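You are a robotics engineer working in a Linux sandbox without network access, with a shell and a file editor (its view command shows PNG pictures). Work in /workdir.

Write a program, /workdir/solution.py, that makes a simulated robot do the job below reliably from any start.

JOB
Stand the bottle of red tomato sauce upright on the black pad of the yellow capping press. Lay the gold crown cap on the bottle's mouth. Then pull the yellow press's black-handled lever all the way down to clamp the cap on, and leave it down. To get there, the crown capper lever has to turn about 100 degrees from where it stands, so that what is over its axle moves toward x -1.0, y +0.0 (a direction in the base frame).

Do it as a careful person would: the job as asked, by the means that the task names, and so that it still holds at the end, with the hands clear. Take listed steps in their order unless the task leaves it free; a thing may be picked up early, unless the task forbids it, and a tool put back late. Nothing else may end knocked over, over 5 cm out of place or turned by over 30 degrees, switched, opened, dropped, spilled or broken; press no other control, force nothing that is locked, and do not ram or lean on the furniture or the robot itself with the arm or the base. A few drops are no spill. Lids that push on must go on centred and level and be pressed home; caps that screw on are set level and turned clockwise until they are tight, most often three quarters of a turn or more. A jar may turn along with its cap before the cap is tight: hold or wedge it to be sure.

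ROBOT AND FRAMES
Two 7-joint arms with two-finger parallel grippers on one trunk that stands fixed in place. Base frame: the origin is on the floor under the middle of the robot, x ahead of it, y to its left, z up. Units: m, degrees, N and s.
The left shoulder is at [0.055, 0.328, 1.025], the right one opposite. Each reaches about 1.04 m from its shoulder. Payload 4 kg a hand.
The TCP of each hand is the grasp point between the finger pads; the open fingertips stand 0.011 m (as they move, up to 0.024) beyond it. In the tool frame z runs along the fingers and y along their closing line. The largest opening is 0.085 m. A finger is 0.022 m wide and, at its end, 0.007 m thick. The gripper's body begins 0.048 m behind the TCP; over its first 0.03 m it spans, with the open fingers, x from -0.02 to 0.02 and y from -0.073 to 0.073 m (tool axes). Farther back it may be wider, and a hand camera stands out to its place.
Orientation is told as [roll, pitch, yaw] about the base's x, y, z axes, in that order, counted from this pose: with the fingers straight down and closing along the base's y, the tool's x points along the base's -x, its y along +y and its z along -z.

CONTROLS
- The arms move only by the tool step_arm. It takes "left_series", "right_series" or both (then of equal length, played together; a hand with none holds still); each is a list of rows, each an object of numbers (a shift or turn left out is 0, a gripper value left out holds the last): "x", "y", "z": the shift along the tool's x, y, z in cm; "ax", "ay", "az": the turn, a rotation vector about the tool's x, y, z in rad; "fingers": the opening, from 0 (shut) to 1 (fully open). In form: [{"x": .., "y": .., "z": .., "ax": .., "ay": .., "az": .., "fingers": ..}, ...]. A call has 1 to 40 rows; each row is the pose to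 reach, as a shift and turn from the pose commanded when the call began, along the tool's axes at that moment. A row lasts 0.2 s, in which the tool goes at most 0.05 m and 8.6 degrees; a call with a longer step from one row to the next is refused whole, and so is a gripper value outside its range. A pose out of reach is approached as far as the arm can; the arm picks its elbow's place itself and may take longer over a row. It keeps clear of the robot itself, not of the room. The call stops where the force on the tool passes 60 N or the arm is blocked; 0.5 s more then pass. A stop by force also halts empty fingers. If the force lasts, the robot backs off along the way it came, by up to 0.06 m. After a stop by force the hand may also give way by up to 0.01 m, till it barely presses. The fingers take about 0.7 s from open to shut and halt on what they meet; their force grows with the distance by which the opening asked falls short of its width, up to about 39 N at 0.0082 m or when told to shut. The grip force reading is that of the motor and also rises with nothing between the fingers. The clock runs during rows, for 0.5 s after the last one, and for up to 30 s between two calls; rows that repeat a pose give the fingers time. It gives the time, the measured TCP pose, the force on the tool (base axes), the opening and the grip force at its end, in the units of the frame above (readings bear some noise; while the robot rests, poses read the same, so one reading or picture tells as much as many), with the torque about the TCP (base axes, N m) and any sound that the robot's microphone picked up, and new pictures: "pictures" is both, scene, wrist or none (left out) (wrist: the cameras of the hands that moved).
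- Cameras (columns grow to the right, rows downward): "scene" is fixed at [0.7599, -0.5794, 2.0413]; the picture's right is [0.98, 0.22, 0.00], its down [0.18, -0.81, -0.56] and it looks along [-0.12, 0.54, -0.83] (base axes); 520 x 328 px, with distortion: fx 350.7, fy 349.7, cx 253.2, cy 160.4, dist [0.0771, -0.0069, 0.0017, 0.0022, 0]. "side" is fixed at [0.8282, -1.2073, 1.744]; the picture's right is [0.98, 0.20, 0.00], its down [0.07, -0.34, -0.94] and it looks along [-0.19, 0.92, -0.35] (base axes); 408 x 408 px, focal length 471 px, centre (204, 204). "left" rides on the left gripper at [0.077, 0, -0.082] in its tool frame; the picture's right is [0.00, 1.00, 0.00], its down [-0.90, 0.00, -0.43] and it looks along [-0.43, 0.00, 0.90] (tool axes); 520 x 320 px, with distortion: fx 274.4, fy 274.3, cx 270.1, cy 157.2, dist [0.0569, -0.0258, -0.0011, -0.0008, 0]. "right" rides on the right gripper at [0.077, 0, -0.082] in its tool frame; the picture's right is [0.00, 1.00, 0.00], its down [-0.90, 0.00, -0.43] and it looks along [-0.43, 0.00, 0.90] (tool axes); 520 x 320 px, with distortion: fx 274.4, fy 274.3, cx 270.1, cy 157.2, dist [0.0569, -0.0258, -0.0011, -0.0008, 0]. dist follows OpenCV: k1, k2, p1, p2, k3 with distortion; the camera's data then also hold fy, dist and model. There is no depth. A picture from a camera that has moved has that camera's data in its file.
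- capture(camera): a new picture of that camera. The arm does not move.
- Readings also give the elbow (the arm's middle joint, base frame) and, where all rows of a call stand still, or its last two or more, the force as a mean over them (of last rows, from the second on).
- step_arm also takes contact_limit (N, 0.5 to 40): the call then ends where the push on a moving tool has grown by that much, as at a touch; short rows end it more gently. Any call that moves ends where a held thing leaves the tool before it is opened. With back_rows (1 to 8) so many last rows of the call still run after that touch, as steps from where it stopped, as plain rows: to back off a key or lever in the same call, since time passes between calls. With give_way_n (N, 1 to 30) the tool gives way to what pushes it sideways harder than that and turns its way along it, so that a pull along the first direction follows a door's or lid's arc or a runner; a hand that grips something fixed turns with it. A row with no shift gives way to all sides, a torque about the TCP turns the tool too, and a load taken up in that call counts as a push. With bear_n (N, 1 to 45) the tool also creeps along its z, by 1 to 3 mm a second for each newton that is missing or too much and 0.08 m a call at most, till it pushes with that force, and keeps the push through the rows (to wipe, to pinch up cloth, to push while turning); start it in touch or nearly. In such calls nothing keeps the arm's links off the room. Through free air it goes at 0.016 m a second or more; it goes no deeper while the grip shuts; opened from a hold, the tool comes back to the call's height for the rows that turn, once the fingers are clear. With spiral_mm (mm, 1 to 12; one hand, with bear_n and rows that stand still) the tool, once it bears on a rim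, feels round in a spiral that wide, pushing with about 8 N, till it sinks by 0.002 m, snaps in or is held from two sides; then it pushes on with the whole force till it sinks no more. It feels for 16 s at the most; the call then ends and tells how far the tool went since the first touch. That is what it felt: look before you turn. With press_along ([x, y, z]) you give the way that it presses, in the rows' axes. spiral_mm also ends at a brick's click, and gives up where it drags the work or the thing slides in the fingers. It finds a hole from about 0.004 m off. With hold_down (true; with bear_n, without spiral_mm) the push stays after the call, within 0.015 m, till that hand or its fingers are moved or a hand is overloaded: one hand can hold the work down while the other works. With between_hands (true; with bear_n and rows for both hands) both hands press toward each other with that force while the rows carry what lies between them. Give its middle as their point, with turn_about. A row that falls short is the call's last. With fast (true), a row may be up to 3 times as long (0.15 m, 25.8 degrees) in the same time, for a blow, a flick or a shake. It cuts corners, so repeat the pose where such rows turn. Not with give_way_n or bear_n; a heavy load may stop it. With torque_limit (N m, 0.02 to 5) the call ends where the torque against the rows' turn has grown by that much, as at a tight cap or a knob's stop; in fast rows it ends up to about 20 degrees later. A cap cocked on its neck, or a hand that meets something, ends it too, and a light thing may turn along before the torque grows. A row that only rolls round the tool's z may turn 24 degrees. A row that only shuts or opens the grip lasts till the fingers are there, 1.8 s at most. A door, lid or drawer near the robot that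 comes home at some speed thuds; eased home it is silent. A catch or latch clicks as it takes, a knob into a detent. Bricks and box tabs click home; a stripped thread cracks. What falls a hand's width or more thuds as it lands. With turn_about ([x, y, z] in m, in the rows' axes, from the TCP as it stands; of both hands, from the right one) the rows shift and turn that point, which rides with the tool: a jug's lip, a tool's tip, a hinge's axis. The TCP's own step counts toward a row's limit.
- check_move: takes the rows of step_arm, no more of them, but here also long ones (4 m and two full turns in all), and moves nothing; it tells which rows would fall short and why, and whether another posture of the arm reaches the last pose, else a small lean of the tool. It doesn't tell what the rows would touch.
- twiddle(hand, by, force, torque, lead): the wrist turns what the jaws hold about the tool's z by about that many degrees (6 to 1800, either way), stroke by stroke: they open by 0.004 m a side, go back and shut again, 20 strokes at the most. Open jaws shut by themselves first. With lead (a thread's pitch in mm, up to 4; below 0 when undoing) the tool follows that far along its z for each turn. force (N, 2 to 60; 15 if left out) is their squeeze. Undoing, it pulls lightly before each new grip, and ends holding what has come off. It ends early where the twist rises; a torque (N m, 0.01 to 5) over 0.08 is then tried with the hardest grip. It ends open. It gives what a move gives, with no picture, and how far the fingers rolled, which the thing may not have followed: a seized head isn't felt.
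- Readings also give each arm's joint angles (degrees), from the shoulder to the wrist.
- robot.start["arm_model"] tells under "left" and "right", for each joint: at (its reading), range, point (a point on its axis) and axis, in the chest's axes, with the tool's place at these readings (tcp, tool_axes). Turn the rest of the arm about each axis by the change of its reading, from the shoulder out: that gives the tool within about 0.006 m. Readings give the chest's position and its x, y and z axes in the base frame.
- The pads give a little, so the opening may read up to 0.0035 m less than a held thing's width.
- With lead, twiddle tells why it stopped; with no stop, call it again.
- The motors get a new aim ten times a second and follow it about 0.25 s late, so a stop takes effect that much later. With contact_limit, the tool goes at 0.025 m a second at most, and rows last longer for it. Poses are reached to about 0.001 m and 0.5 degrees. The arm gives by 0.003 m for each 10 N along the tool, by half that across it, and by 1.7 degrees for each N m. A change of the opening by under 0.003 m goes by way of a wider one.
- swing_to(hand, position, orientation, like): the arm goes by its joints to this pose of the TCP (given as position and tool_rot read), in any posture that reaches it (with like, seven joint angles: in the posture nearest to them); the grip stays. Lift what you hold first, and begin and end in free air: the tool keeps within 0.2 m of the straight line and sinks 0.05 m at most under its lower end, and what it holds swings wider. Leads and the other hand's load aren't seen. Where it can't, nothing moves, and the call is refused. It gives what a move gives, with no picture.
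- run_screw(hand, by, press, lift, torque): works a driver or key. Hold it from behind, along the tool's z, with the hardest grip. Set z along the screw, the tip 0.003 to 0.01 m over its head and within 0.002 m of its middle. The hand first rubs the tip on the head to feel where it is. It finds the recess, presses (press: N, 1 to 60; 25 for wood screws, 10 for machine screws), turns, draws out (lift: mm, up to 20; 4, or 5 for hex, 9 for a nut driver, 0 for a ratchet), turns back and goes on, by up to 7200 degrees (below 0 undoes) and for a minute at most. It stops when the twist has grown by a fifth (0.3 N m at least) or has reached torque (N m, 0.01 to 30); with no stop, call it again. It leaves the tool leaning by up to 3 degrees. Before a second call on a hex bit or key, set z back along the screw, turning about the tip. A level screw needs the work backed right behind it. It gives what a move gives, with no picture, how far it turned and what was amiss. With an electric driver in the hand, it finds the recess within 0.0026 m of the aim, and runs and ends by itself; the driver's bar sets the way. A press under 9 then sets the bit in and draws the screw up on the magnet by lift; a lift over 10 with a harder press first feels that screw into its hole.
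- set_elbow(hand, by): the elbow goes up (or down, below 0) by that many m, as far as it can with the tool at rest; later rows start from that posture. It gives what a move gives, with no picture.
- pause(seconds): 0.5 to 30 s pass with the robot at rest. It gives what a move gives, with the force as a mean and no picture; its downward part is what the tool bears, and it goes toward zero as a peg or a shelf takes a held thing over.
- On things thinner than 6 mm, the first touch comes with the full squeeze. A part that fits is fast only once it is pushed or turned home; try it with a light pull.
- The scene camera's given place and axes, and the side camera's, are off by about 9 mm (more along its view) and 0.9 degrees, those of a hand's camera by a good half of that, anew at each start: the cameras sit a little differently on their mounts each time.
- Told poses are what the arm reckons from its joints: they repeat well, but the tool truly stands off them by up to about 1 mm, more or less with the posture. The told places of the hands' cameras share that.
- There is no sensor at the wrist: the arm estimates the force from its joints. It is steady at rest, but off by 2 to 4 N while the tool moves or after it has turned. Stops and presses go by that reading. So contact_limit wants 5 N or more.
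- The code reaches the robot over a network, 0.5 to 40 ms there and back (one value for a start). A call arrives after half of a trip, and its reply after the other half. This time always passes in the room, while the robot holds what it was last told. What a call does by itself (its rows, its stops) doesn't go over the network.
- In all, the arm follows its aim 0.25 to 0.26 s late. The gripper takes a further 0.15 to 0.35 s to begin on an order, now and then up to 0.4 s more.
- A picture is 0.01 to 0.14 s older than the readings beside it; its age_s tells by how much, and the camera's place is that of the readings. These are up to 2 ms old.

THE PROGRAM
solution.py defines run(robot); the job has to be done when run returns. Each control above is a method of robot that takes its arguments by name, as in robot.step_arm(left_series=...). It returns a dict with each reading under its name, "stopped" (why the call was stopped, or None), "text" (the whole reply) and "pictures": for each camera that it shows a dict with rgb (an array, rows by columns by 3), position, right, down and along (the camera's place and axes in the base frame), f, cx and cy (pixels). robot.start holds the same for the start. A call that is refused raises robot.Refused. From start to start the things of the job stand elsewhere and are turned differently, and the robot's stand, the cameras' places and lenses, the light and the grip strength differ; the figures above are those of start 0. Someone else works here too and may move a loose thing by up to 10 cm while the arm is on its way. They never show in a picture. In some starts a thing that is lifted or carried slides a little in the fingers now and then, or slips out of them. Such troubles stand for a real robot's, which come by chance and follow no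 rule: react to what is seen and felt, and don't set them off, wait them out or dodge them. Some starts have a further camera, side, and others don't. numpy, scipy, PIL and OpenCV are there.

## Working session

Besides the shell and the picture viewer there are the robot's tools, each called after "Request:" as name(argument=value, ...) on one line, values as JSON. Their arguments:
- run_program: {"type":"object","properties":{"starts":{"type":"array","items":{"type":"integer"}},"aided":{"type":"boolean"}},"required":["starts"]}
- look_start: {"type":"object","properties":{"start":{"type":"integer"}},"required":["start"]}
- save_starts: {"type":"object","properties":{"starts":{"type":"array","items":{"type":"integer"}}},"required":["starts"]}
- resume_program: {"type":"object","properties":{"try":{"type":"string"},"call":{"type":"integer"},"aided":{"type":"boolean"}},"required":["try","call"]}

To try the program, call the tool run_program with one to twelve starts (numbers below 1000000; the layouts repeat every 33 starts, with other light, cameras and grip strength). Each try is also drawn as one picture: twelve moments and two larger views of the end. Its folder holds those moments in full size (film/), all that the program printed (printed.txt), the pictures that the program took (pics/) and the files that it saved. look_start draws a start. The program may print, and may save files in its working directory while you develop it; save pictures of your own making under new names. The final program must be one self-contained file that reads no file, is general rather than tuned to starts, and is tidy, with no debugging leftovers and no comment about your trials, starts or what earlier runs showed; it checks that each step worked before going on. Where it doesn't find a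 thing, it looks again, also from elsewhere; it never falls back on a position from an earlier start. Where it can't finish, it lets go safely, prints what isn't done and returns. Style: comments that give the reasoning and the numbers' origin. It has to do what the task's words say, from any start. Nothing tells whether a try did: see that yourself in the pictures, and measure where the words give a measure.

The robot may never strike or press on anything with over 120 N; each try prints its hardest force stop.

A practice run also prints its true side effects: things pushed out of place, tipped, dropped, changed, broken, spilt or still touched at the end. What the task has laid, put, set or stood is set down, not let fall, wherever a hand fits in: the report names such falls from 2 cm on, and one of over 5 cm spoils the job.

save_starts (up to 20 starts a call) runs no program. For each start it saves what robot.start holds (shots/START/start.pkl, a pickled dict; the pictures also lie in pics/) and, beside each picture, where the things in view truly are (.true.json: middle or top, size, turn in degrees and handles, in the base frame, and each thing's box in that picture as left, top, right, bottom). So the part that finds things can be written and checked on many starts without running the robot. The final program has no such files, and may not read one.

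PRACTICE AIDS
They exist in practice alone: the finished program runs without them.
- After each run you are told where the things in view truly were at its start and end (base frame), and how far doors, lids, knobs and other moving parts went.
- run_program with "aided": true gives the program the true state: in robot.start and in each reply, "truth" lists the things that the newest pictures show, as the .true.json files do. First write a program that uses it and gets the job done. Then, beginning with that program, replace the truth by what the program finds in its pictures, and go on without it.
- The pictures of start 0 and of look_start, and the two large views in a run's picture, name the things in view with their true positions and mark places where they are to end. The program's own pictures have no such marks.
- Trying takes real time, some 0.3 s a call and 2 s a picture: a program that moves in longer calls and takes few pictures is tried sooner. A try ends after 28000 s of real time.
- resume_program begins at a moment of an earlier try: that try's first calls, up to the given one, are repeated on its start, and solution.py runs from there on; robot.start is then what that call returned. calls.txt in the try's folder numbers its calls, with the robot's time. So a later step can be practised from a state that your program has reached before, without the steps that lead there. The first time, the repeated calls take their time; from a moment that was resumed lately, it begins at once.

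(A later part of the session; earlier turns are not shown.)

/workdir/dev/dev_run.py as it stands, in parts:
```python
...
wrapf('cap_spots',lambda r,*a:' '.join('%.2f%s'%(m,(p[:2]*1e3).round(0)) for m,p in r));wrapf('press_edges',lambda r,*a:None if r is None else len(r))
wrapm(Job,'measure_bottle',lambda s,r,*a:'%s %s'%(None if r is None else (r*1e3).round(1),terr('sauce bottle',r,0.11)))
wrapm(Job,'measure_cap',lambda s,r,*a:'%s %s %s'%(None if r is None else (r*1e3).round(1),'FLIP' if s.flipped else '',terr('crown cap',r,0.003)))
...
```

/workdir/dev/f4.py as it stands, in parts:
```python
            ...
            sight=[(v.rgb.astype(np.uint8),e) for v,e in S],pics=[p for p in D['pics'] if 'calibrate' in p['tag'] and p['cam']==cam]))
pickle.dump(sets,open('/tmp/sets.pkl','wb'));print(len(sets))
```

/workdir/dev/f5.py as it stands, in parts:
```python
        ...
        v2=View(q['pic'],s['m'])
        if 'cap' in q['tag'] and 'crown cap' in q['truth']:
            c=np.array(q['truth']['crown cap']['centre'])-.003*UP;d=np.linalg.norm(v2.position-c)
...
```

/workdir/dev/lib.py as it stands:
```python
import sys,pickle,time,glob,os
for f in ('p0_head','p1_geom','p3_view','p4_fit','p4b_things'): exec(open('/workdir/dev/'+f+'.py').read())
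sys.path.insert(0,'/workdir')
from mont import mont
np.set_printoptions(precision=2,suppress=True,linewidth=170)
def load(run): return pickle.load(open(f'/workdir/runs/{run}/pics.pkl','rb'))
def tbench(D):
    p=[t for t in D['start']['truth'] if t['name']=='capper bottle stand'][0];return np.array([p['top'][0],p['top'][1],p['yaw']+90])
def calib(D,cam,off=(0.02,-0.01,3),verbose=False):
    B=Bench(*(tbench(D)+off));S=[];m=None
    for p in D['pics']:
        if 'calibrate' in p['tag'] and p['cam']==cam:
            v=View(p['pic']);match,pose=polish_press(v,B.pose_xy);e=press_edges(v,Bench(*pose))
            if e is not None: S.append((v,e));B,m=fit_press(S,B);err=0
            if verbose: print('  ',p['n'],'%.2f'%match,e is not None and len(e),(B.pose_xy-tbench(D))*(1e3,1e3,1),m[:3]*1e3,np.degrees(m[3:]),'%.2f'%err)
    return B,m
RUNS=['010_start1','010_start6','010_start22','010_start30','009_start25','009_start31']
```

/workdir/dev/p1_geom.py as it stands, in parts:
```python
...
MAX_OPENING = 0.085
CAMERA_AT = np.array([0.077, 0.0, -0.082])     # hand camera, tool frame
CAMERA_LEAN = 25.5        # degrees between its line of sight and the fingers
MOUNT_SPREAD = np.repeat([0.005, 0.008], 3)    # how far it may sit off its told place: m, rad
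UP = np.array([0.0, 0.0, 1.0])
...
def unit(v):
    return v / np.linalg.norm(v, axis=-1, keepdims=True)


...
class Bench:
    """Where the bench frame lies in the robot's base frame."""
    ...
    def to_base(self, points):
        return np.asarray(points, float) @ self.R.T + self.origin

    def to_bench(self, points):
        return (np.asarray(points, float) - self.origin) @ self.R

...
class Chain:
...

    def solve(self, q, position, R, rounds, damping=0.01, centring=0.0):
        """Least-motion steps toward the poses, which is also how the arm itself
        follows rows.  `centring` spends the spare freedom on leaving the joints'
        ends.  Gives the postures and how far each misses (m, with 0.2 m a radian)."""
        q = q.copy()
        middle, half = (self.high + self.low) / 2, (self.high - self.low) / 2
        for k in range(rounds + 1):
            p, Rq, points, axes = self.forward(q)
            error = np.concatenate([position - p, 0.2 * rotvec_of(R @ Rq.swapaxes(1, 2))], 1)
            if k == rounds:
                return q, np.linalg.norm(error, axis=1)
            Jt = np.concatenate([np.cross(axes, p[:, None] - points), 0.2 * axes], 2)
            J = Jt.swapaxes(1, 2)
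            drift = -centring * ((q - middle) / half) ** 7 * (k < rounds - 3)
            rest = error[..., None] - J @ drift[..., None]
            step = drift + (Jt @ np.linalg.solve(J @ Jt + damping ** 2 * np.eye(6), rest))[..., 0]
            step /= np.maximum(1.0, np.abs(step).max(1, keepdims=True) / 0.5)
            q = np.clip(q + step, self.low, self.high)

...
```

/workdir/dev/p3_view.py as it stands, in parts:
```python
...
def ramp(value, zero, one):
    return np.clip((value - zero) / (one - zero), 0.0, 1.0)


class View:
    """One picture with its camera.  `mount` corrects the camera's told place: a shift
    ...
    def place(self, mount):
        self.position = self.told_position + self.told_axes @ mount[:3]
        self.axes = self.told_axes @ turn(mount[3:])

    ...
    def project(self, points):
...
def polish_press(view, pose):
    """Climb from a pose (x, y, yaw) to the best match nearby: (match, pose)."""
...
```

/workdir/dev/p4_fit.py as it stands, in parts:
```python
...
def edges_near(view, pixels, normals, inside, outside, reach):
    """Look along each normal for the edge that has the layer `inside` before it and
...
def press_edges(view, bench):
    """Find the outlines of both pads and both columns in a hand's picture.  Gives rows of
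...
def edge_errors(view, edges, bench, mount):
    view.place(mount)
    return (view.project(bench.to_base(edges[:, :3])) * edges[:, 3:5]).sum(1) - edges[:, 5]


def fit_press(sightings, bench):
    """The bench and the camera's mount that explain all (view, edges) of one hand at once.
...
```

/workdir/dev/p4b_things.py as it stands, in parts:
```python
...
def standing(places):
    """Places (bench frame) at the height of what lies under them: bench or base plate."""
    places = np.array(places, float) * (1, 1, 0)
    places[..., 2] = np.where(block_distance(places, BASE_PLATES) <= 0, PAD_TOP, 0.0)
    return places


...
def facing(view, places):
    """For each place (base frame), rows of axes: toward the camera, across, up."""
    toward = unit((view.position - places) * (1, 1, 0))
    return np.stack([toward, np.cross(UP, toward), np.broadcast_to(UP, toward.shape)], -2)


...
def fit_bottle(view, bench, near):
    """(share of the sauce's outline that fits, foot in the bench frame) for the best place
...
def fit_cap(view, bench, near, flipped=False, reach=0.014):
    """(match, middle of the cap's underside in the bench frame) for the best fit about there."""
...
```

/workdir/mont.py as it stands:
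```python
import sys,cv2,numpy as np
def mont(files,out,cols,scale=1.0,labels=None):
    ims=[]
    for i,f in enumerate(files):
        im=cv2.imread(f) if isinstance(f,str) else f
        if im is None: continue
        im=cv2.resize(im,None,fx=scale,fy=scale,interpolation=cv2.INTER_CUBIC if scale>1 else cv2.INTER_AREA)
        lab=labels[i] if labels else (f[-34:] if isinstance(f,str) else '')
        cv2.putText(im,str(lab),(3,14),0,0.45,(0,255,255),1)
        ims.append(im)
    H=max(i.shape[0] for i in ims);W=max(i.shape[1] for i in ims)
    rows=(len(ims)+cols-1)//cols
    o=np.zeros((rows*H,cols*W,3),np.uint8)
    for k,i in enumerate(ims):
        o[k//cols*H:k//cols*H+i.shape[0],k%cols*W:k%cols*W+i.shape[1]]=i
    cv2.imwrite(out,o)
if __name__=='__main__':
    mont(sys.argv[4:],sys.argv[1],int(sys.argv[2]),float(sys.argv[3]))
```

```bash
cd /workdir/dev; sed -i 's/CAMERA_AT = np.array(\[0.077, 0.0, -0.082\])/CAMERA_AT = np.array([0.077, 0.0, -0.0815])/' p1_geom.py; cat > f7.py <<'E'
from lib import *
sets=pickle.load(open('/tmp/sets.pkl','rb'))
HERE=Bench(0,0,0)
def mk(q,m=None,tie=True):
    pic=dict(q['pic'])
    if tie: pic['position']=q['pose'][0]+q['pose'][1]@CAMERA_AT
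    v=View(pic,m);v.tool=q['pose'];return v
TOP=(0.0095,0.0096)
def finger_edges(view,reach):
    p,R=view.tool;rows=[]
    for s in(-1,1):
        for a,b,n in (((TOP[0],.0445,TOP[1]),(TOP[0],.0485,TOP[1]),5),((.006,.0424,.011),(-.007,.0424,.011),7),((-.011,.0427,.006),(-.011,.0427,-.014),9)):
            P=p+(np.linspace(a,b,n)*(1,s,1))@R.T;px=view.project(P);N=unit(np.gradient(px,axis=0))[:,::-1]*(s,-s)*SG
            d,ok=edges_near(view,px,N,ramp(view.bright,150,110),np.ones_like(view.tint),reach)
            rows.append(np.c_[HERE.to_bench(P),N,(px*N).sum(1)+d,ok])
    return np.vstack(rows)
SG=1
v=mk(sets[0]['pics'][0]);e=finger_edges(v,3);print(e[[2,8,16,23,29,37],3:5])
if e[2,4]>0: SG=-1
def fit2(S,F,B,m,w):
    def errors(x):
        rows=[edge_errors(v,e,Bench(*x[:3]),x[3:]) for v,e in S]+[w*edge_errors(v,f,HERE,x[3:]) for v,f in F]
        return np.concatenate(rows+[0.3*x[3:]/MOUNT_SPREAD])
    x=least_squares(errors,np.r_[B.pose_xy,m],loss='soft_l1',f_scale=.4,x_scale=np.r_[.001,.001,.2,np.full(6,.001)]).x
    return Bench(*x[:3]),x[3:]
out={k:[] for k in('old','tie','fing')};RES=[]
for s in sets:
    cal={'old':(Bench(*s['B']),s['m'])};S=[]
    for q in s['pics']:
        v=mk(q);e=press_edges(v,Bench(*polish_press(v,s['tb'])[1]))
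        if e is not None: S.append((v,e))
    B,m=fit_press(S,Bench(*s['tb']));cal['tie']=(B,m)
    for reach in(6,2):
        F=[];R=[]
        for v,_ in S:
            v.place(m);f=finger_edges(v,reach);F.append((v,f[f[:,6]>0,:6]));R.append(np.where(f[:,6]>0,edge_errors(v,f,HERE,m),np.nan))
        if reach==6: RES.append(np.nanmedian(R,0))
        B,m=fit2(S,F,B,m,1.0)
    cal['fing']=(B,m);TB=Bench(*s['tb']);line='%s %s n%d %.2f'%(s['r'][1:],s['cam'][0],sum(len(f) for _,f in F),np.nanmedian(np.abs(R)))
    for k,(B,m) in cal.items():
        ec=[];eb=[]
        for q in s['near']:
            v=mk(q,m,k!='old')
            if 'cap' in q['tag'] and 'crown cap' in q['truth']:
                c=TB.to_bench(q['truth']['crown cap']['centre'])-.003*UP;d=np.linalg.norm(v.position-B.to_base(c))
                if 0.128<d<0.23 and c[2]<0.1:
                    sc,e=fit_cap(v,B,c)
                    if sc>.6: ec.append(facing(v,B.to_base(c))@B.R@(e-c)*1e3)
            if 'bottle' in q['tag'] and 'sauce bottle' in q['truth']:
                c=standing(TB.to_bench(q['truth']['sauce bottle']['centre']));d=np.linalg.norm(v.position-B.to_base(c))
                if d>0.17: eb.append(facing(v,B.to_base(c))@B.R@(fit_bottle(v,B,c)[1]-c)*1e3)
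        ec=np.median(ec,0) if ec else np.full(3,np.nan);eb=np.median(eb,0)[:2] if eb else np.full(2,np.nan)
        out[k].append(np.r_[ec,eb,(B.pose_xy-s['tb'])[:2]*1e3]);line+=' | '+' '.join('%4.1f'%x for x in out[k][-1][:5])
    print(line.replace(' nan','   .'))
for k in out: print(k,'mean',np.nanmean(out[k],0),'std',np.nanstd(out[k],0))
print(np.nanmedian(RES,0))
E
python3 f7.py 2>&1 | grep -v 'Warn\|nanmed'
```

```text
[[-0.01 -1.  ]
 [-0.98  0.19]
 [-0.91 -0.41]
 [ 0.01 -1.  ]
 [ 0.98  0.19]
 [ 0.91 -0.41]]
10_start1 l n95 0.43 |  2.2 -0.6 -0.3    .    . |  2.5 -0.4  0.0    .    . |  2.8  1.3 -1.1    .    .
10_start1 r n69 0.24 |    .    .    .  0.4  0.3 |    .    .    . -0.1  0.7 |    .    .    .  0.5  0.1
10_start6 r n55 0.46 |  1.1  0.2  0.1  0.8  0.2 |  0.4  0.6  0.4 -0.2  0.7 |  0.4 -0.1  0.2  0.4  0.4
10_start22 l n93 0.27 |    .    .    .  0.4  0.4 |    .    .    .  0.2  0.6 |    .    .    .  0.7  0.3
10_start30 r n93 0.33 |    .    .    .  0.5 -0.6 |    .    .    .  0.4 -0.3 |    .    .    . -0.9  0.5
11_start0 r n130 0.42 |  0.6  0.3 -0.4 -0.2  0.6 |  0.6  0.3  0.3 -0.5  0.7 |  0.3  0.4  0.4 -0.2  0.8
11_start1 l n107 0.30 |  2.8  1.0 -2.8    .    . |  2.7  0.8 -2.3    .    . |  3.0  1.4 -2.0    .    .
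11_start1 r n66 0.30 |    .    .    . -0.4  0.3 |    .    .    . -0.4  0.7 |    .    .    .  0.4  0.2
11_start5 l n63 0.47 |  1.1 -0.8 -0.0  3.9  0.6 |  1.3 -1.0  0.3  4.4  0.9 |  1.6 -0.8  0.9  4.0  0.7
11_start6 r n62 0.50 |  1.3  0.8  0.1 -0.0  0.5 |  1.3  0.7  0.7 -0.2  0.5 |  0.9  0.2  0.2 -1.0  0.2
11_start18 l n141 0.26 |    .    .    .    .    . |    .    .    .    .    . |    .    .    .    .    .
11_start18 r n105 0.24 |    .    .    .  0.4  0.7 |    .    .    . -0.0  1.2 |    .    .    . -0.7  1.0
11_start20 l n99 0.69 |  0.4 -0.3 -0.1  0.0 -0.8 |  0.1 -0.1 -0.0 -0.4 -0.2 | -0.5 -0.2  0.2 -1.1 -0.4
14_start0 r n118 0.50 |  0.7  0.4  0.4  0.1  0.3 |  0.4  0.7  0.6 -0.2  0.9 |  0.2  0.6  0.8 -0.2  0.9
15_start1 l n100 0.32 |  2.6  0.5 -1.8    .    . |  2.6  0.2 -1.4    .    . |  3.1  0.8 -1.4    .    .
15_start1 r n61 0.32 |    .    .    . -0.4  0.5 |    .    .    . -0.4  0.6 |    .    .    .  0.8 -0.2
15_start2 l n113 0.38 | -0.5  0.4  0.1 -0.8  0.6 | -1.1  0.9 -0.1 -1.4  1.0 |  0.0  0.5  0.3  0.6  1.1
15_start3 l n130 0.27 |  1.5  0.8  1.0    .    . |  1.8  0.6  1.2    .    . |  0.8  0.0  0.7    .    .
15_start3 r n109 0.30 |    .    .    . -2.0 -1.3 |    .    .    . -1.7 -0.4 |    .    .    . -2.1 -0.2
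15_start4 l n78 0.36 |  0.2  0.3 -0.1  0.3  0.4 |  0.2  0.1  0.8  0.8  0.2 |  0.3  0.3  0.3  0.7  0.3
15_start5 l n64 0.49 |  1.8 -0.0 -0.9 -1.5  1.4 |  1.6 -0.2 -0.3 -2.0  1.1 |  2.0 -0.2  0.2 -1.5  1.0
15_start6 r n62 0.53 |  1.4  0.8  0.3 -0.5  0.1 |  0.6  1.1  0.7 -0.8  0.4 |  0.4  0.6  0.2 -1.5  0.1
15_start7 l n129 0.35 |    .    .    .    .    . |    .    .    .    .    . |    .    .    .    .    .
15_start7 r n101 0.33 |  1.9  0.0 -1.2 -1.3 -0.2 |  1.7 -0.2 -1.0 -1.8 -0.3 |  1.2 -0.3 -0.9 -2.3 -0.5
15_start8 l n66 0.47 |  0.8  0.2  0.2  1.3  0.1 |  0.3  0.5  0.5  0.6  0.3 | -0.4  0.7  0.1 -0.6  0.3
old mean [ 1.25  0.26 -0.33  0.05  0.21  0.11 -0.12] std [0.85 0.49 0.92 1.21 0.59 0.89 0.77]
tie mean [ 1.06  0.29  0.03 -0.19  0.5   0.2  -0.11] std [1.03 0.54 0.89 1.32 0.48 0.63 0.88]
fing mean [ 1.02  0.31 -0.06 -0.2   0.35  0.18 -0.14] std [1.13 0.57 0.82 1.37 0.47 0.6  0.78]
[-0.12  1.06  2.58  0.26 -0.88 -0.09 -0.    0.07 -0.05  0.16  0.13 -0.18  0.25  0.53  0.84  0.73  0.64  0.27 -0.18  0.63 -0.61 -0.08  1.02  1.87 -0.87 -1.08 -0.08  0.1
  0.15  0.22  0.13 -0.01 -0.06  0.44  0.56  0.4   0.21  0.18  0.22  0.69  1.03 -0.21]
```

```bash
cd /workdir/dev; cat mk.sh; wc -l p*.py dev_log.py dev_run.py; cat p0_head.py p1_geom.py
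```

```text
cd /workdir/dev; cat p0_head.py p1_geom.py p3_view.py $( [ -f p4_fit.py ] && echo p4_fit.py) p4b_things.py p2_arm.py p5_ways.py p6_job.py "$@" > ../solution.py; python3 -m py_compile ../solution.py
    9 p0_head.py
  292 p1_geom.py
  240 p2_arm.py
  138 p3_view.py
   79 p4_fit.py
  157 p4b_things.py
  196 p5_ways.py
  531 p6_job.py
   27 dev_log.py
   53 dev_run.py
 1722 total
"""Cap a bottle of tomato sauce with the yellow bench press."""
import warnings

import cv2
import numpy as np
from scipy import ndimage
from scipy.optimize import least_squares
from scipy.spatial.transform import Rotation

# ------------------------------------------------------------------ measures
# Lengths are in metres.  The "bench frame" has its origin on the bench top under
# the middle of the yellow press's pad, x toward the press's column and z up.
BENCH_Z = 0.86            # bench top over the floor
PAD_TOP, PAD_R = 0.010, 0.035
CORKER_Y = 0.26           # the red corker stands beside the press, on a like base plate
COLUMN_X, COLUMN_R = 0.075, 0.016              # of both
BOTTLE_R, BOTTLE_H, NECK_R = 0.031, 0.220, 0.014
SAUCE_PROFILE = [(0.0258, 0.007), (0.0274, 0.011), (0.0274, 0.130), (0.0243, 0.141), (0.018, 0.1538)]
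CAP_R, CAP_TOP_R, CAP_H = 0.0157, 0.013, 0.006
LEVER_PIVOT = np.array([0.022, -0.044, 0.392])
LEVER_LEAN = 11.5         # degrees by which the raised lever leans toward the wall
LEVER_DOWN = 103.3        # degrees from raised to where the bell sits on a clamped cap
HANDLE_AT, HANDLE_R = 0.245, 0.015             # its thickest part: from the axle, radius
MAX_OPENING = 0.085
CAMERA_AT = np.array([0.077, 0.0, -0.0815])     # hand camera, tool frame
CAMERA_LEAN = 25.5        # degrees between its line of sight and the fingers
MOUNT_SPREAD = np.repeat([0.005, 0.008], 3)    # how far it may sit off its told place: m, rad
UP = np.array([0.0, 0.0, 1.0])
TOOL_DOWN = np.diag([-1.0, 1.0, -1.0])         # tool axes at roll = pitch = yaw = 0


class GiveUp(Exception):
    """The job can't be finished safely; the text says why."""


# ------------------------------------------------------------------ geometry
def unit(v):
    return v / np.linalg.norm(v, axis=-1, keepdims=True)


def turn(rotvec):
    return Rotation.from_rotvec(rotvec).as_matrix()


def turn_z(degrees):
    return turn([0.0, 0.0, np.radians(degrees)])


def rotvec_of(R):
    """Rotation vectors of a stack of matrices (turns well below 180 degrees)."""
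    v = 0.5 * np.stack([R[..., 2, 1] - R[..., 1, 2], R[..., 0, 2] - R[..., 2, 0],
                        R[..., 1, 0] - R[..., 0, 1]], -1)
    s = np.linalg.norm(v, axis=-1, keepdims=True)
    c = 0.5 * (np.trace(R, axis1=-2, axis2=-1)[..., None] - 1.0)
    return v * np.arctan2(s, c) / np.maximum(s, 1e-12)


def heading(v):
    return np.degrees(np.arctan2(v[1], v[0]))


def level(azimuth):
    return np.array([np.cos(np.radians(azimuth)), np.sin(np.radians(azimuth)), 0.0])


def wrap(degrees):
    return (degrees + 180.0) % 360.0 - 180.0


def leaning(azimuth, tilt):
    """Tool axes with the fingers leaning from straight down toward `azimuth` by
    `tilt` degrees, the closing line level and the camera underneath."""
    return turn_z(azimuth) @ turn([0.0, -np.radians(tilt), 0.0]) @ TOOL_DOWN


def viewing(target, azimuth, slant, distance, roll=0.0):
    """Tool pose whose camera looks at `target` from `distance`, toward `azimuth`
    and `slant` degrees off straight down, rolled about its line of sight."""
    sight = leaning(azimuth, slant)[:, 2]
    R = turn(np.radians(roll) * sight) @ leaning(azimuth, slant - CAMERA_LEAN)
    return target - distance * sight - R @ CAMERA_AT, R


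def angle_between(R, S):
    return np.degrees(np.arccos(np.clip((np.sum(R * S) - 1.0) / 2, -1.0, 1.0)))


def steps_between(a, b, step, degrees):
    """How many steps of at most these sizes lead from pose a to pose b."""
    need = max(np.linalg.norm(b[0] - a[0]) / step, angle_between(a[1], b[1]) / degrees, 1.0)
    return int(np.ceil(need))


def between(a, b, count):
    """`count` poses on the straight way from pose a (left out) to pose b."""
    share = np.arange(1, count + 1)[:, None] / count
    spin = Rotation.from_matrix(a[1].T @ b[1]).as_rotvec()
    return list(zip(a[0] + share * (b[0] - a[0]), a[1] @ turn(share * spin)))


def through(stations, step, degrees):
    """Poses in short steps along straight ways from station to station, the first left out."""
    return [pose for a, b in zip(stations, stations[1:])
            for pose in between(a, b, steps_between(a, b, step, degrees))]


class Bench:
    """Where the bench frame lies in the robot's base frame."""

    def __init__(self, x, y, yaw):
        self.origin = np.array([x, y, BENCH_Z])
        self.pose_xy = np.array([x, y, yaw])
        self.R = turn_z(yaw)

    def to_base(self, points):
        return np.asarray(points, float) @ self.R.T + self.origin

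    def to_bench(self, points):
        return (np.asarray(points, float) - self.origin) @ self.R

    def pose(self, point, R, tool_point=(0.0, 0.0, 0.0)):
        """The TCP's pose that puts a point of the tool at `point`, with tool axes R."""
        return self.to_base(point - R @ tool_point), self.R @ R


def lever_direction(angle):
    """Along the lever, in the bench frame, when it has been pulled by `angle`."""
    a = np.radians(LEVER_LEAN - angle)
    return np.array([np.sin(a), 0.0, np.cos(a)])


# ------------------------------------------------------------------ kinematics
class Chain:
    """One arm's kinematics, from the arm model; works on stacks of postures."""

    def __init__(self, model, chest, chest_axes):
        A, chest = np.array(chest_axes, float).T, np.array(chest, float)
        self.q0 = np.radians(model["at"])
        self.low, self.high = np.radians(model["range"]).T
        self.points = np.array(model["point"]) @ A.T + chest
        self.axes = unit(np.array(model["axis"]) @ A.T)
        self.tcp = A @ np.array(model["tcp"]) + chest
        self.tool = Rotation.from_matrix(A @ np.array(model["tool_axes"]).T).as_matrix()
        self.cross = np.array([np.cross(np.eye(3), a) for a in self.axes])

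    def forward(self, q):
        """TCP, tool axes, and a point on and the direction of each joint's axis."""
        n = len(q)
        R, t = np.broadcast_to(np.eye(3), (n, 3, 3)), np.zeros((n, 3))
        points, axes = np.empty((n, 7, 3)), np.empty((n, 7, 3))
        for i, K in enumerate(self.cross):
            points[:, i] = R @ self.points[i] + t
            axes[:, i] = R @ self.axes[i]
            a = (q[:, i] - self.q0[i])[:, None, None]
            R = R @ (np.eye(3) + np.sin(a) * K + (1.0 - np.cos(a)) * (K @ K))
            t = points[:, i] - R @ self.points[i]
        return R @ self.tcp + t, R @ self.tool, points, axes

    def solve(self, q, position, R, rounds, damping=0.01, centring=0.0):
        """Least-motion steps toward the poses, which is also how the arm itself
        follows rows.  `centring` spends the spare freedom on leaving the joints'
        ends.  Gives the postures and how far each misses (m, with 0.2 m a radian)."""
        q = q.copy()
        middle, half = (self.high + self.low) / 2, (self.high - self.low) / 2
        for k in range(rounds + 1):
            p, Rq, points, axes = self.forward(q)
            error = np.concatenate([position - p, 0.2 * rotvec_of(R @ Rq.swapaxes(1, 2))], 1)
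            if k == rounds:
                return q, np.linalg.norm(error, axis=1)
            Jt = np.concatenate([np.cross(axes, p[:, None] - points), 0.2 * axes], 2)
            J = Jt.swapaxes(1, 2)
            drift = -centring * ((q - middle) / half) ** 7 * (k < rounds - 3)
            rest = error[..., None] - J @ drift[..., None]
            step = drift + (Jt @ np.linalg.solve(J @ Jt + damping ** 2 * np.eye(6), rest))[..., 0]
            step /= np.maximum(1.0, np.abs(step).max(1, keepdims=True) / 0.5)
            q = np.clip(q + step, self.low, self.high)

    def slack(self, q):
        """Degrees left to the nearest joint's end."""
        return np.degrees(np.minimum(q - self.low, self.high - q).min(-1))


def arm_balls(points):
    """Balls (centres, radii) that cover the links from the shoulder to the flange."""
    #        from, to joint, share of the way, radius
    layout = [(1, 2, 0.4, 0.06), (1, 2, 0.8, 0.06), (2, 3, 0.2, 0.055), (2, 3, 0.6, 0.06),
              (2, 3, 1.0, 0.07), (3, 4, 0.35, 0.06), (3, 4, 0.7, 0.05), (4, 5, 0.0, 0.045),
              (4, 5, 0.5, 0.05), (4, 5, 1.0, 0.06), (5, 6, 0.3, 0.052), (5, 6, 0.55, 0.044),
              (5, 6, 0.8, 0.042)]
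    a, b, share, radius = np.array(layout).T
    a, b = a.astype(int), b.astype(int)
    return points[:, a] + (points[:, b] - points[:, a]) * share[:, None], radius


def hand_balls(opening):
    """Rows (x, y, z, radius) in the tool frame that cover the hand but for its finger
    pads; the outline is measured on pictures taken by the other hand."""
    gap = opening / 2
    balls = [(0, 0, -0.064, 0.020), (0, 0, -0.092, 0.028), (0, 0, -0.122, 0.040),
             (0, 0, -0.150, 0.040), (0.082, 0, -0.100, 0.020), (0.052, 0, -0.116, 0.010)]
    for side in (-1, 1):
        balls += [(0, side * (gap + 0.010), -0.018, 0.014),
                  (0, side * (0.022 + 0.8 * gap), -0.040, 0.019),
                  (0, side * (0.038 + 0.4 * gap), -0.060, 0.019),
                  (0, side * 0.052, -0.078, 0.019), (0, side * 0.025, -0.072, 0.022),
                  (0.064, side * 0.030, -0.155, 0.021)]
        balls += [(-0.044, side * 0.010, z, 0.014) for z in (-0.094, -0.111)]
    return np.array(balls + [(0.064, 0, -0.155, 0.021)])


def fingertip(opening):
    """How far the fingertips stand beyond the TCP: they swing forward as they shut."""
    return np.interp(opening, [0.0, 0.03, 0.045, 0.06, 0.075, 0.085],
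                     [0.0243, 0.0235, 0.0218, 0.0190, 0.0148, 0.011])


def pad_balls(opening):
    """The same for the pads, 0.022 wide and 0.007 thick."""
    tip = fingertip(opening) - 0.0035
    return np.array([(x, side * (opening / 2 + 0.0035), tip - back, 0.0037)
                     for side in (-1, 1) for x in (-0.0075, 0.0075) for back in (0, 0.012)])


# ------------------------------------------------------------------ obstacles
def block(x, y, z, radius=0.0):
    """A box from spans along x, y, z, grown by `radius` in x and y only."""
    spans = np.array([np.broadcast_to(np.array(s, float), 2) for s in (x, y, z)])
    return np.r_[spans.mean(1), np.ptp(spans, axis=1) / 2, radius]


def block_distance(points, blocks):
    """Distance from each point to the nearest block (negative inside)."""
    x, y, z = (np.ascontiguousarray(points[..., i], np.float32) for i in range(3))
    nearest = np.full(x.shape, 9.0, np.float32)
    for cx, cy, cz, hx, hy, hz, radius in np.asarray(blocks, np.float32):
        dx, dy, dz = np.abs(x - cx) - hx, np.abs(y - cy) - hy, np.abs(z - cz) - hz
        flat = (np.sqrt(np.maximum(dx, 0) ** 2 + np.maximum(dy, 0) ** 2)
                + np.minimum(np.maximum(dx, dy), 0) - radius)
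        d = (np.sqrt(np.maximum(flat, 0) ** 2 + np.maximum(dz, 0) ** 2)
             + np.minimum(np.maximum(flat, dz), 0))
        np.minimum(nearest, d, out=nearest)
    return nearest


# Keep-out shapes in the bench frame, measured on pictures rectified to the bench.
BENCH_TOP = [block((-0.2, 0.39), (-0.9, 0.58), (-0.3, 0.0))]
BASE_PLATES = [block((-0.064, 0.100), (y - 0.059, y + 0.059), (0, PAD_TOP), 0.01)
               for y in (0, CORKER_Y)]
BOLTS = [block(x, y + side * 0.055, (0, 0.016), 0.008)
         for x in (-0.06, 0.095) for y in (0, CORKER_Y) for side in (-1, 1)]
FURNITURE = [
    block(COLUMN_X, 0, (0, 0.37), COLUMN_R + 0.001),                          # press: column
    block(COLUMN_X, 0, (0, 0.04), 0.025),                                     # its foot
    block((-0.015, 0.09), (-0.016, 0.016), (0.361, 0.423), 0.007),           # head
    block(0, 0, (0.314, 0.342), 0.020), block(0, 0, (0.34, 0.525), 0.011),    # bell, ram
    block((0.002, 0.042), (-0.055, 0), (0.372, 0.412)),                       # lever's hub
    block(COLUMN_X, CORKER_Y, (0, 0.52), COLUMN_R + 0.001),                   # corker: column
    block(COLUMN_X, CORKER_Y, (0, 0.04), 0.025),                              # its foot
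    block((-0.02, 0.09), (0.24, 0.28), (0.30, 0.37), 0.008),                  # funnel
    block((-0.02, 0.09), (0.21, 0.28), (0.49, 0.58), 0.008),                  # head
    block(0, 0.26, (0.42, 0.68), 0.012),                                      # ram
    block((0.02, 0.09), 0.216, (0.55, 0.86), 0.018),                          # lever
    block((0.185, 0.37), (-0.08, 0.195), (0, 0.055)),                         # tray of corks
    block(0.205, (0.30, 0.49), (0, 0.33), 0.042),                             # wine bottles
    block(0.2, (-0.775, -0.525), (0, 0.125), 0.1),                            # scales
    block(0.2, -0.65, (0, 0.22), 0.05),                                       # their pointer
    block(-0.05, (-0.72, -0.46), (0, 0.065), 0.025),                          # their weights
    block((-0.12, 0.0), (-0.88, -0.76), (0, 0.045)),                          # soap
    block((0.385, 2), (-3, 3), (-1, 2)),                                      # wall
    block((0.15, 0.4), (-0.9, 0.6), (0.78, 1.2)),                             # shelf on it
    block((-3, 0.4), (0.68, 2), (-1, 2)),                                     # pantry shelves
    block((-0.25, 0.4), (-2, -0.9), (-1, 0.0)),                               # barrel's stand
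    block((-0.1, 0.4), (-2, -0.92), (0, 0.65)),                               # barrel
]
# The robot's plate, mast and head, in the base frame.
TRUNK = [block((-0.08, 0.2), (-0.48, 0.48), (0.6, 0.745)), block(-0.03, 0, (0.7, 1.52), 0.035),
         block((-0.11, 0.09), (-0.11, 0.11), (1.48, 1.63))]
ANY_BOTTLE = [block((-0.2, 0.39), (-0.6, 0.5), (0, PAD_TOP + BOTTLE_H))]     # till it is found


def grown(blocks, by):
    return [b + by * np.array([0, 0, 0, 0, 0, 1, 1]) for b in blocks]


def bottle_blocks(foot, spare=0.0):
    """The bottle, with `spare` more all round."""
    x, y, z = foot
    return [block(x, y, (z, z + 0.165), BOTTLE_R + spare),
            block(x, y, (z, z + BOTTLE_H + 0.004), NECK_R + 0.002 + spare)]


def lever_blocks(angle, reach=0.285):
    """The lever as a string of small blocks; its handle begins 0.18 from the axle."""
    blocks = []
    for r in np.arange(0.04, reach - 0.009, 0.026):
        x, y, z = LEVER_PIVOT + r * lever_direction(angle)
        size = 0.014 if r > 0.17 else 0.010
        blocks.append(block(x, y, (z - size, z + size), size))
    return blocks
```

```bash
cd /workdir/dev; cat p3_view.py p4_fit.py
```

```text
# ------------------------------------------------------------------ pictures
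PRESS_SURE, BOTTLE_SURE, BOTTLE_FITS, CAP_SURE = 0.55, 0.55, 0.35, 0.45


def ramp(value, zero, one):
    return np.clip((value - zero) / (one - zero), 0.0, 1.0)


class View:
    """One picture with its camera.  `mount` corrects the camera's told place: a shift
    and a rotation vector, both in the camera's own axes."""

    def __init__(self, picture, mount=None):
        self.rgb = picture["rgb"].astype(np.float32)
        self.told_position = np.array(picture["position"], float)
        axes = np.array([picture["right"], picture["down"], picture["along"]], float).T
        self.told_axes = Rotation.from_matrix(axes).as_matrix()
        self.focal = np.array([picture["f"], picture.get("fy", picture["f"])], float)
        self.centre = np.array([picture["cx"], picture["cy"]], float)
        self.dist = np.array(picture.get("dist", np.zeros(5)), float)
        self.place(np.zeros(6) if mount is None else mount)

        # Wood, tiles, steel and shadows have G close to (R + B) / 2 in any light.  The
        # excess of G, as a share of the brightness, is about +0.2 on yellow paint and
        # gold, -0.18 on the sauce and -0.42 on red paint.
        r, g, b = cv2.split(cv2.GaussianBlur(self.rgb, (0, 0), 0.6))
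        self.bright = np.maximum(np.maximum(r, g), b)
        tint = (g - (r + b) / 2) / (self.bright + 8)
        self.tint = tint - np.median(tint[np.abs(tint) < 0.1])       # less the colour cast
        self.yellow = ramp(self.tint, 0.05, 0.12) * ramp((r - g) / (self.bright + 8), 0.02, 0.1)
        self.red = ramp(self.tint, -0.2, -0.3)
        self.dark = ramp(self.bright, 85, 55) * (1 - self.red)       # pads read 25 to 60
        self.paint = self.yellow * (1 - self.dark)
        self.sauce = (ramp(self.tint, -0.05, -0.10) * (r > b)        # not the blue tiles
                      * (1 - cv2.dilate(self.red, np.ones((3, 3)))))

    def place(self, mount):
        self.position = self.told_position + self.told_axes @ mount[:3]
        self.axes = self.told_axes @ turn(mount[3:])

    def flat(self, points):
        """Where points fall on a plane 1 m ahead of the camera."""
        c = (points - self.position) @ self.axes
        depth = np.maximum(c[..., 2:], 1e-3)
        return np.clip(c[..., :2] / depth, -1.6, 1.6)    # the lens model holds no farther out

    def project(self, points):
        flat = self.flat(points)
        x, y = flat[..., 0], flat[..., 1]
        k1, k2, p1, p2, k3 = self.dist
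        r2 = x * x + y * y
        near = np.minimum(r2, 1.6)
        gain = 1 + near * (k1 + near * (k2 + near * k3))
        bent = np.stack([x * gain + 2 * p1 * x * y + p2 * (r2 + 2 * x * x),
                         y * gain + p1 * (r2 + 2 * y * y) + 2 * p2 * x * y], -1)
        return bent * self.focal + self.centre

    def shows(self, pixels, border=1):
        size = np.array(self.rgb.shape[1::-1])
        return ((pixels >= border) & (pixels <= size - 1 - border)).all(-1)

    def read(self, layer, pixels):
        """Values of a layer at fractional pixels, of any shape."""
        spots = pixels.reshape(-1, 2).astype(np.float32)
        count = len(spots)
        spots = np.resize(spots, (count // 1024 + 1, 1024, 2))     # remap wants a picture
        values = cv2.remap(layer, spots, None, cv2.INTER_LINEAR, borderMode=cv2.BORDER_REPLICATE)
        return values.reshape(-1, *layer.shape[2:])[:count].reshape(pixels.shape[:-1] + layer.shape[2:])

    def share(self, layer, points, unseen=0.0):
        """Mean of a layer over the last axis of points; `unseen` counts outside the picture."""
        pixels = self.project(points)
        return np.where(self.shows(pixels), self.read(layer, pixels), unseen).mean(-1)


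def lattice(xs, ys, zs):
    return np.stack(np.meshgrid(xs, ys, zs, indexing="ij"), -1).reshape(-1, 3)


def ring(radius, z, count=48, x=0.0, y=0.0):
    a = np.arange(count) * 2 * np.pi / count
    return np.stack([x + radius * np.cos(a), y + radius * np.sin(a), np.full(count, z)], 1)


def peaks(score, apart, count):
    """Indices of the highest local maxima of a grid of scores."""
    tops = np.argwhere(score == ndimage.maximum_filter(score, apart))
    return tops[np.argsort(-score[tuple(tops.T)])[:count]]


# ------------------------------------------------------------------ the press
def press_match(view, poses):
    """How well the colours fit the press and the corker at poses (x, y, yaw); 1 at best."""
    plate = np.vstack([ring(0.045, PAD_TOP, 10), ring(0.06, PAD_TOP, 14),
                       lattice((-0.04, 0.065), (-0.058, 0.058), PAD_TOP)])
    pad = np.vstack([ring(0.012, PAD_TOP, 4), ring(0.026, PAD_TOP, 8)])
    around = np.vstack([lattice(np.linspace(-0.07, 0.1, 5), (-0.085, 0.085), 0.0),
                        lattice((-0.092, 0.122), np.linspace(-0.06, 0.06, 4), 0.0)])
    column = lattice(COLUMN_X, 0.0, np.linspace(0.04, 0.34, 10))
    head = lattice((-0.005, 0.035, 0.075), (-0.008, 0.008), (0.38, 0.405))
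    beside = np.array([0.0, CORKER_Y, 0.0])
    groups = [(view.paint, plate, 3), (view.dark, pad, 2), (1 - view.yellow, around, 1),
              (view.yellow, column, 2), (view.yellow, head, 1), (view.red, plate + beside, 1.5),
              (view.dark, pad + beside, 0.5), (view.red, column * (1, 1, 1.5) + beside, 1.5)]
    turns = Rotation.from_euler("z", poses[:, 2:], degrees=True).as_matrix()
    origins = np.c_[poses[:, :2], np.full(len(poses), BENCH_Z)]
    total = sum(weight * view.share(layer, points @ turns.swapaxes(1, 2) + origins[:, None], 0.3)
                for layer, points, weight in groups)
    return total / sum(weight for _, _, weight in groups)


def polish_press(view, pose):
    """Climb from a pose (x, y, yaw) to the best match nearby: (match, pose)."""
    for size in (1.0, 1.0, 0.5, 0.25):
        steps = size * np.arange(-2, 3)
        poses = pose + lattice(0.006 * steps, 0.006 * steps, 2.5 * steps)
        match = press_match(view, poses)
        pose = poses[match >= match.max() - 0.002].mean(0)
    return match.max(), pose


def spot_press(view):
    """Search all that the arms could reach for a dark disc on yellow, then try every
    turn of the press about the best spots: (match, pose)."""
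    cell = 0.005
    xs, ys = np.arange(-0.6, 1.4, cell), np.arange(-1.4, 1.4, cell)
    pixels = view.project(lattice(xs, ys, BENCH_Z + PAD_TOP)).reshape(len(xs), len(ys), 2)
    radius = np.hypot(*np.mgrid[-13:14, -13:14]) * cell
    found = 1.0
    for layer, mask in ((view.paint, (radius > 0.04) & (radius < 0.064)),
                        (view.dark, radius < 0.028)):
        rectified = view.read(layer, pixels) * view.shows(pixels)
        found = found * (0.1 + cv2.filter2D(rectified, -1, (mask / mask.sum()).astype(np.float32)))
    poses = np.vstack([lattice(xs[i] + np.array([-0.012, 0, 0.012]),
                               ys[j] + np.array([-0.012, 0, 0.012]), np.arange(-180, 180, 6))
                       for i, j in peaks(found, 9, 12)])
    return polish_press(view, poses[np.argmax(press_match(view, poses))])


def outline(view, cloud, spacing):
    """Points along the silhouette of a convex cloud, `spacing` pixels apart, and the
    outward direction of the silhouette in the picture at each."""
    flat = view.flat(cloud) * view.focal
    hull = cv2.convexHull(flat.astype(np.float32), returnPoints=False)[:, 0]
    hull = np.r_[hull, hull[0]]
    sides = np.diff(flat[hull], axis=0)
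    lengths = np.linalg.norm(sides, axis=1) + 1e-9
    ends = np.r_[0.0, np.cumsum(lengths)]
    along = np.arange(0.0, ends[-1], spacing)
    side = np.searchsorted(ends, along, side="right") - 1
    share = ((along - ends[side]) / lengths[side])[:, None]
    points = cloud[hull[side]] * (1 - share) + cloud[hull[side + 1]] * share
    return points, sides[side][:, ::-1] * (1, -1) / lengths[side, None]


def edges_near(view, pixels, normals, inside, outside, reach):
    """Look along each normal for the edge that has the layer `inside` before it and
    `outside` behind it.  Gives its distance in pixels and whether it is a clear one."""
    steps = np.arange(-reach - 3, reach + 3.1, 0.5)
    line = pixels[:, None] + steps[:, None] * normals[:, None]
    colour = view.read(view.rgb, line)
    slope = np.linalg.norm(colour[:, 2:] - colour[:, :-2], axis=2)
    gate = view.read(inside, line[:, :-12]) * view.read(outside, line[:, 12:])
    score = slope[:, 5:-5] * gate
    best, rows = score.argmax(1), np.arange(len(pixels))
    around = best[:, None] + 5 + np.arange(-4, 5)
    weight = slope[rows[:, None], around]
    weight = np.maximum(weight - 0.5 * weight.max(1, keepdims=True), 0) + 1e-6
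    distance = (steps[1:-1][around] * weight).sum(1) / weight.sum(1)
    clear = (score[rows, best] > 7) & (gate[rows, best] > 0.5) & view.shows(line).all(1)
    return distance, clear


def press_edges(view, bench):
    """Find the outlines of both pads and both columns in a hand's picture.  Gives rows of
    (point in the bench frame, normal in the picture, edge's place along that normal),
    or None if the picture doesn't show them well.  The view is left aligned to them."""
    def column(y, top):
        return np.vstack([ring(COLUMN_R, z, 48, COLUMN_X, y) for z in (0.045, top)])

    parts = [(ring(PAD_R, PAD_TOP), view.dark, view.paint),
             (ring(0.040, PAD_TOP, y=CORKER_Y), view.dark, view.red),
             (column(0.0, 0.35), view.yellow, 1 - view.yellow),
             (column(CORKER_Y, 0.29), view.red, 1 - view.red)]
    mount = np.zeros(6)
    for reach in (9, 5, 3, 2):
        found = []
        for cloud, inside, outside in parts:
            points, normals = outline(view, bench.to_base(cloud), 3.0)
            pixels = view.project(points)
            distance, clear = edges_near(view, pixels, normals, inside, outside, reach)
            found.append(np.c_[bench.to_bench(points), normals, (pixels * normals).sum(1) + distance][clear])
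        edges = np.vstack(found)
        if min(len(part) for part in found) < 6:
            return None
        mount = least_squares(lambda m: np.r_[edge_errors(view, edges, bench, m), m / 0.03], mount,
                              loss="soft_l1", f_scale=0.4, x_scale=0.001).x
    close = np.abs(edge_errors(view, edges, bench, mount)) < 0.8
    return edges[close] if close.sum() > 80 and close.mean() > 0.6 else None


def edge_errors(view, edges, bench, mount):
    view.place(mount)
    return (view.project(bench.to_base(edges[:, :3])) * edges[:, 3:5]).sum(1) - edges[:, 5]


def fit_press(sightings, bench):
    """The bench and the camera's mount that explain all (view, edges) of one hand at once.
    The mount's error turns with the hand and the bench's doesn't, which tells them apart."""
    def errors(x):
        rows = [edge_errors(view, edges, Bench(*x[:3]), x[3:]) for view, edges in sightings]
        return np.concatenate(rows + [0.3 * x[3:] / MOUNT_SPREAD])

    x = least_squares(errors, np.r_[bench.pose_xy, np.zeros(6)], loss="soft_l1", f_scale=0.4,
                      x_scale=np.r_[0.001, 0.001, 0.2, np.full(6, 0.001)]).x
    return Bench(*x[:3]), x[3:]
```

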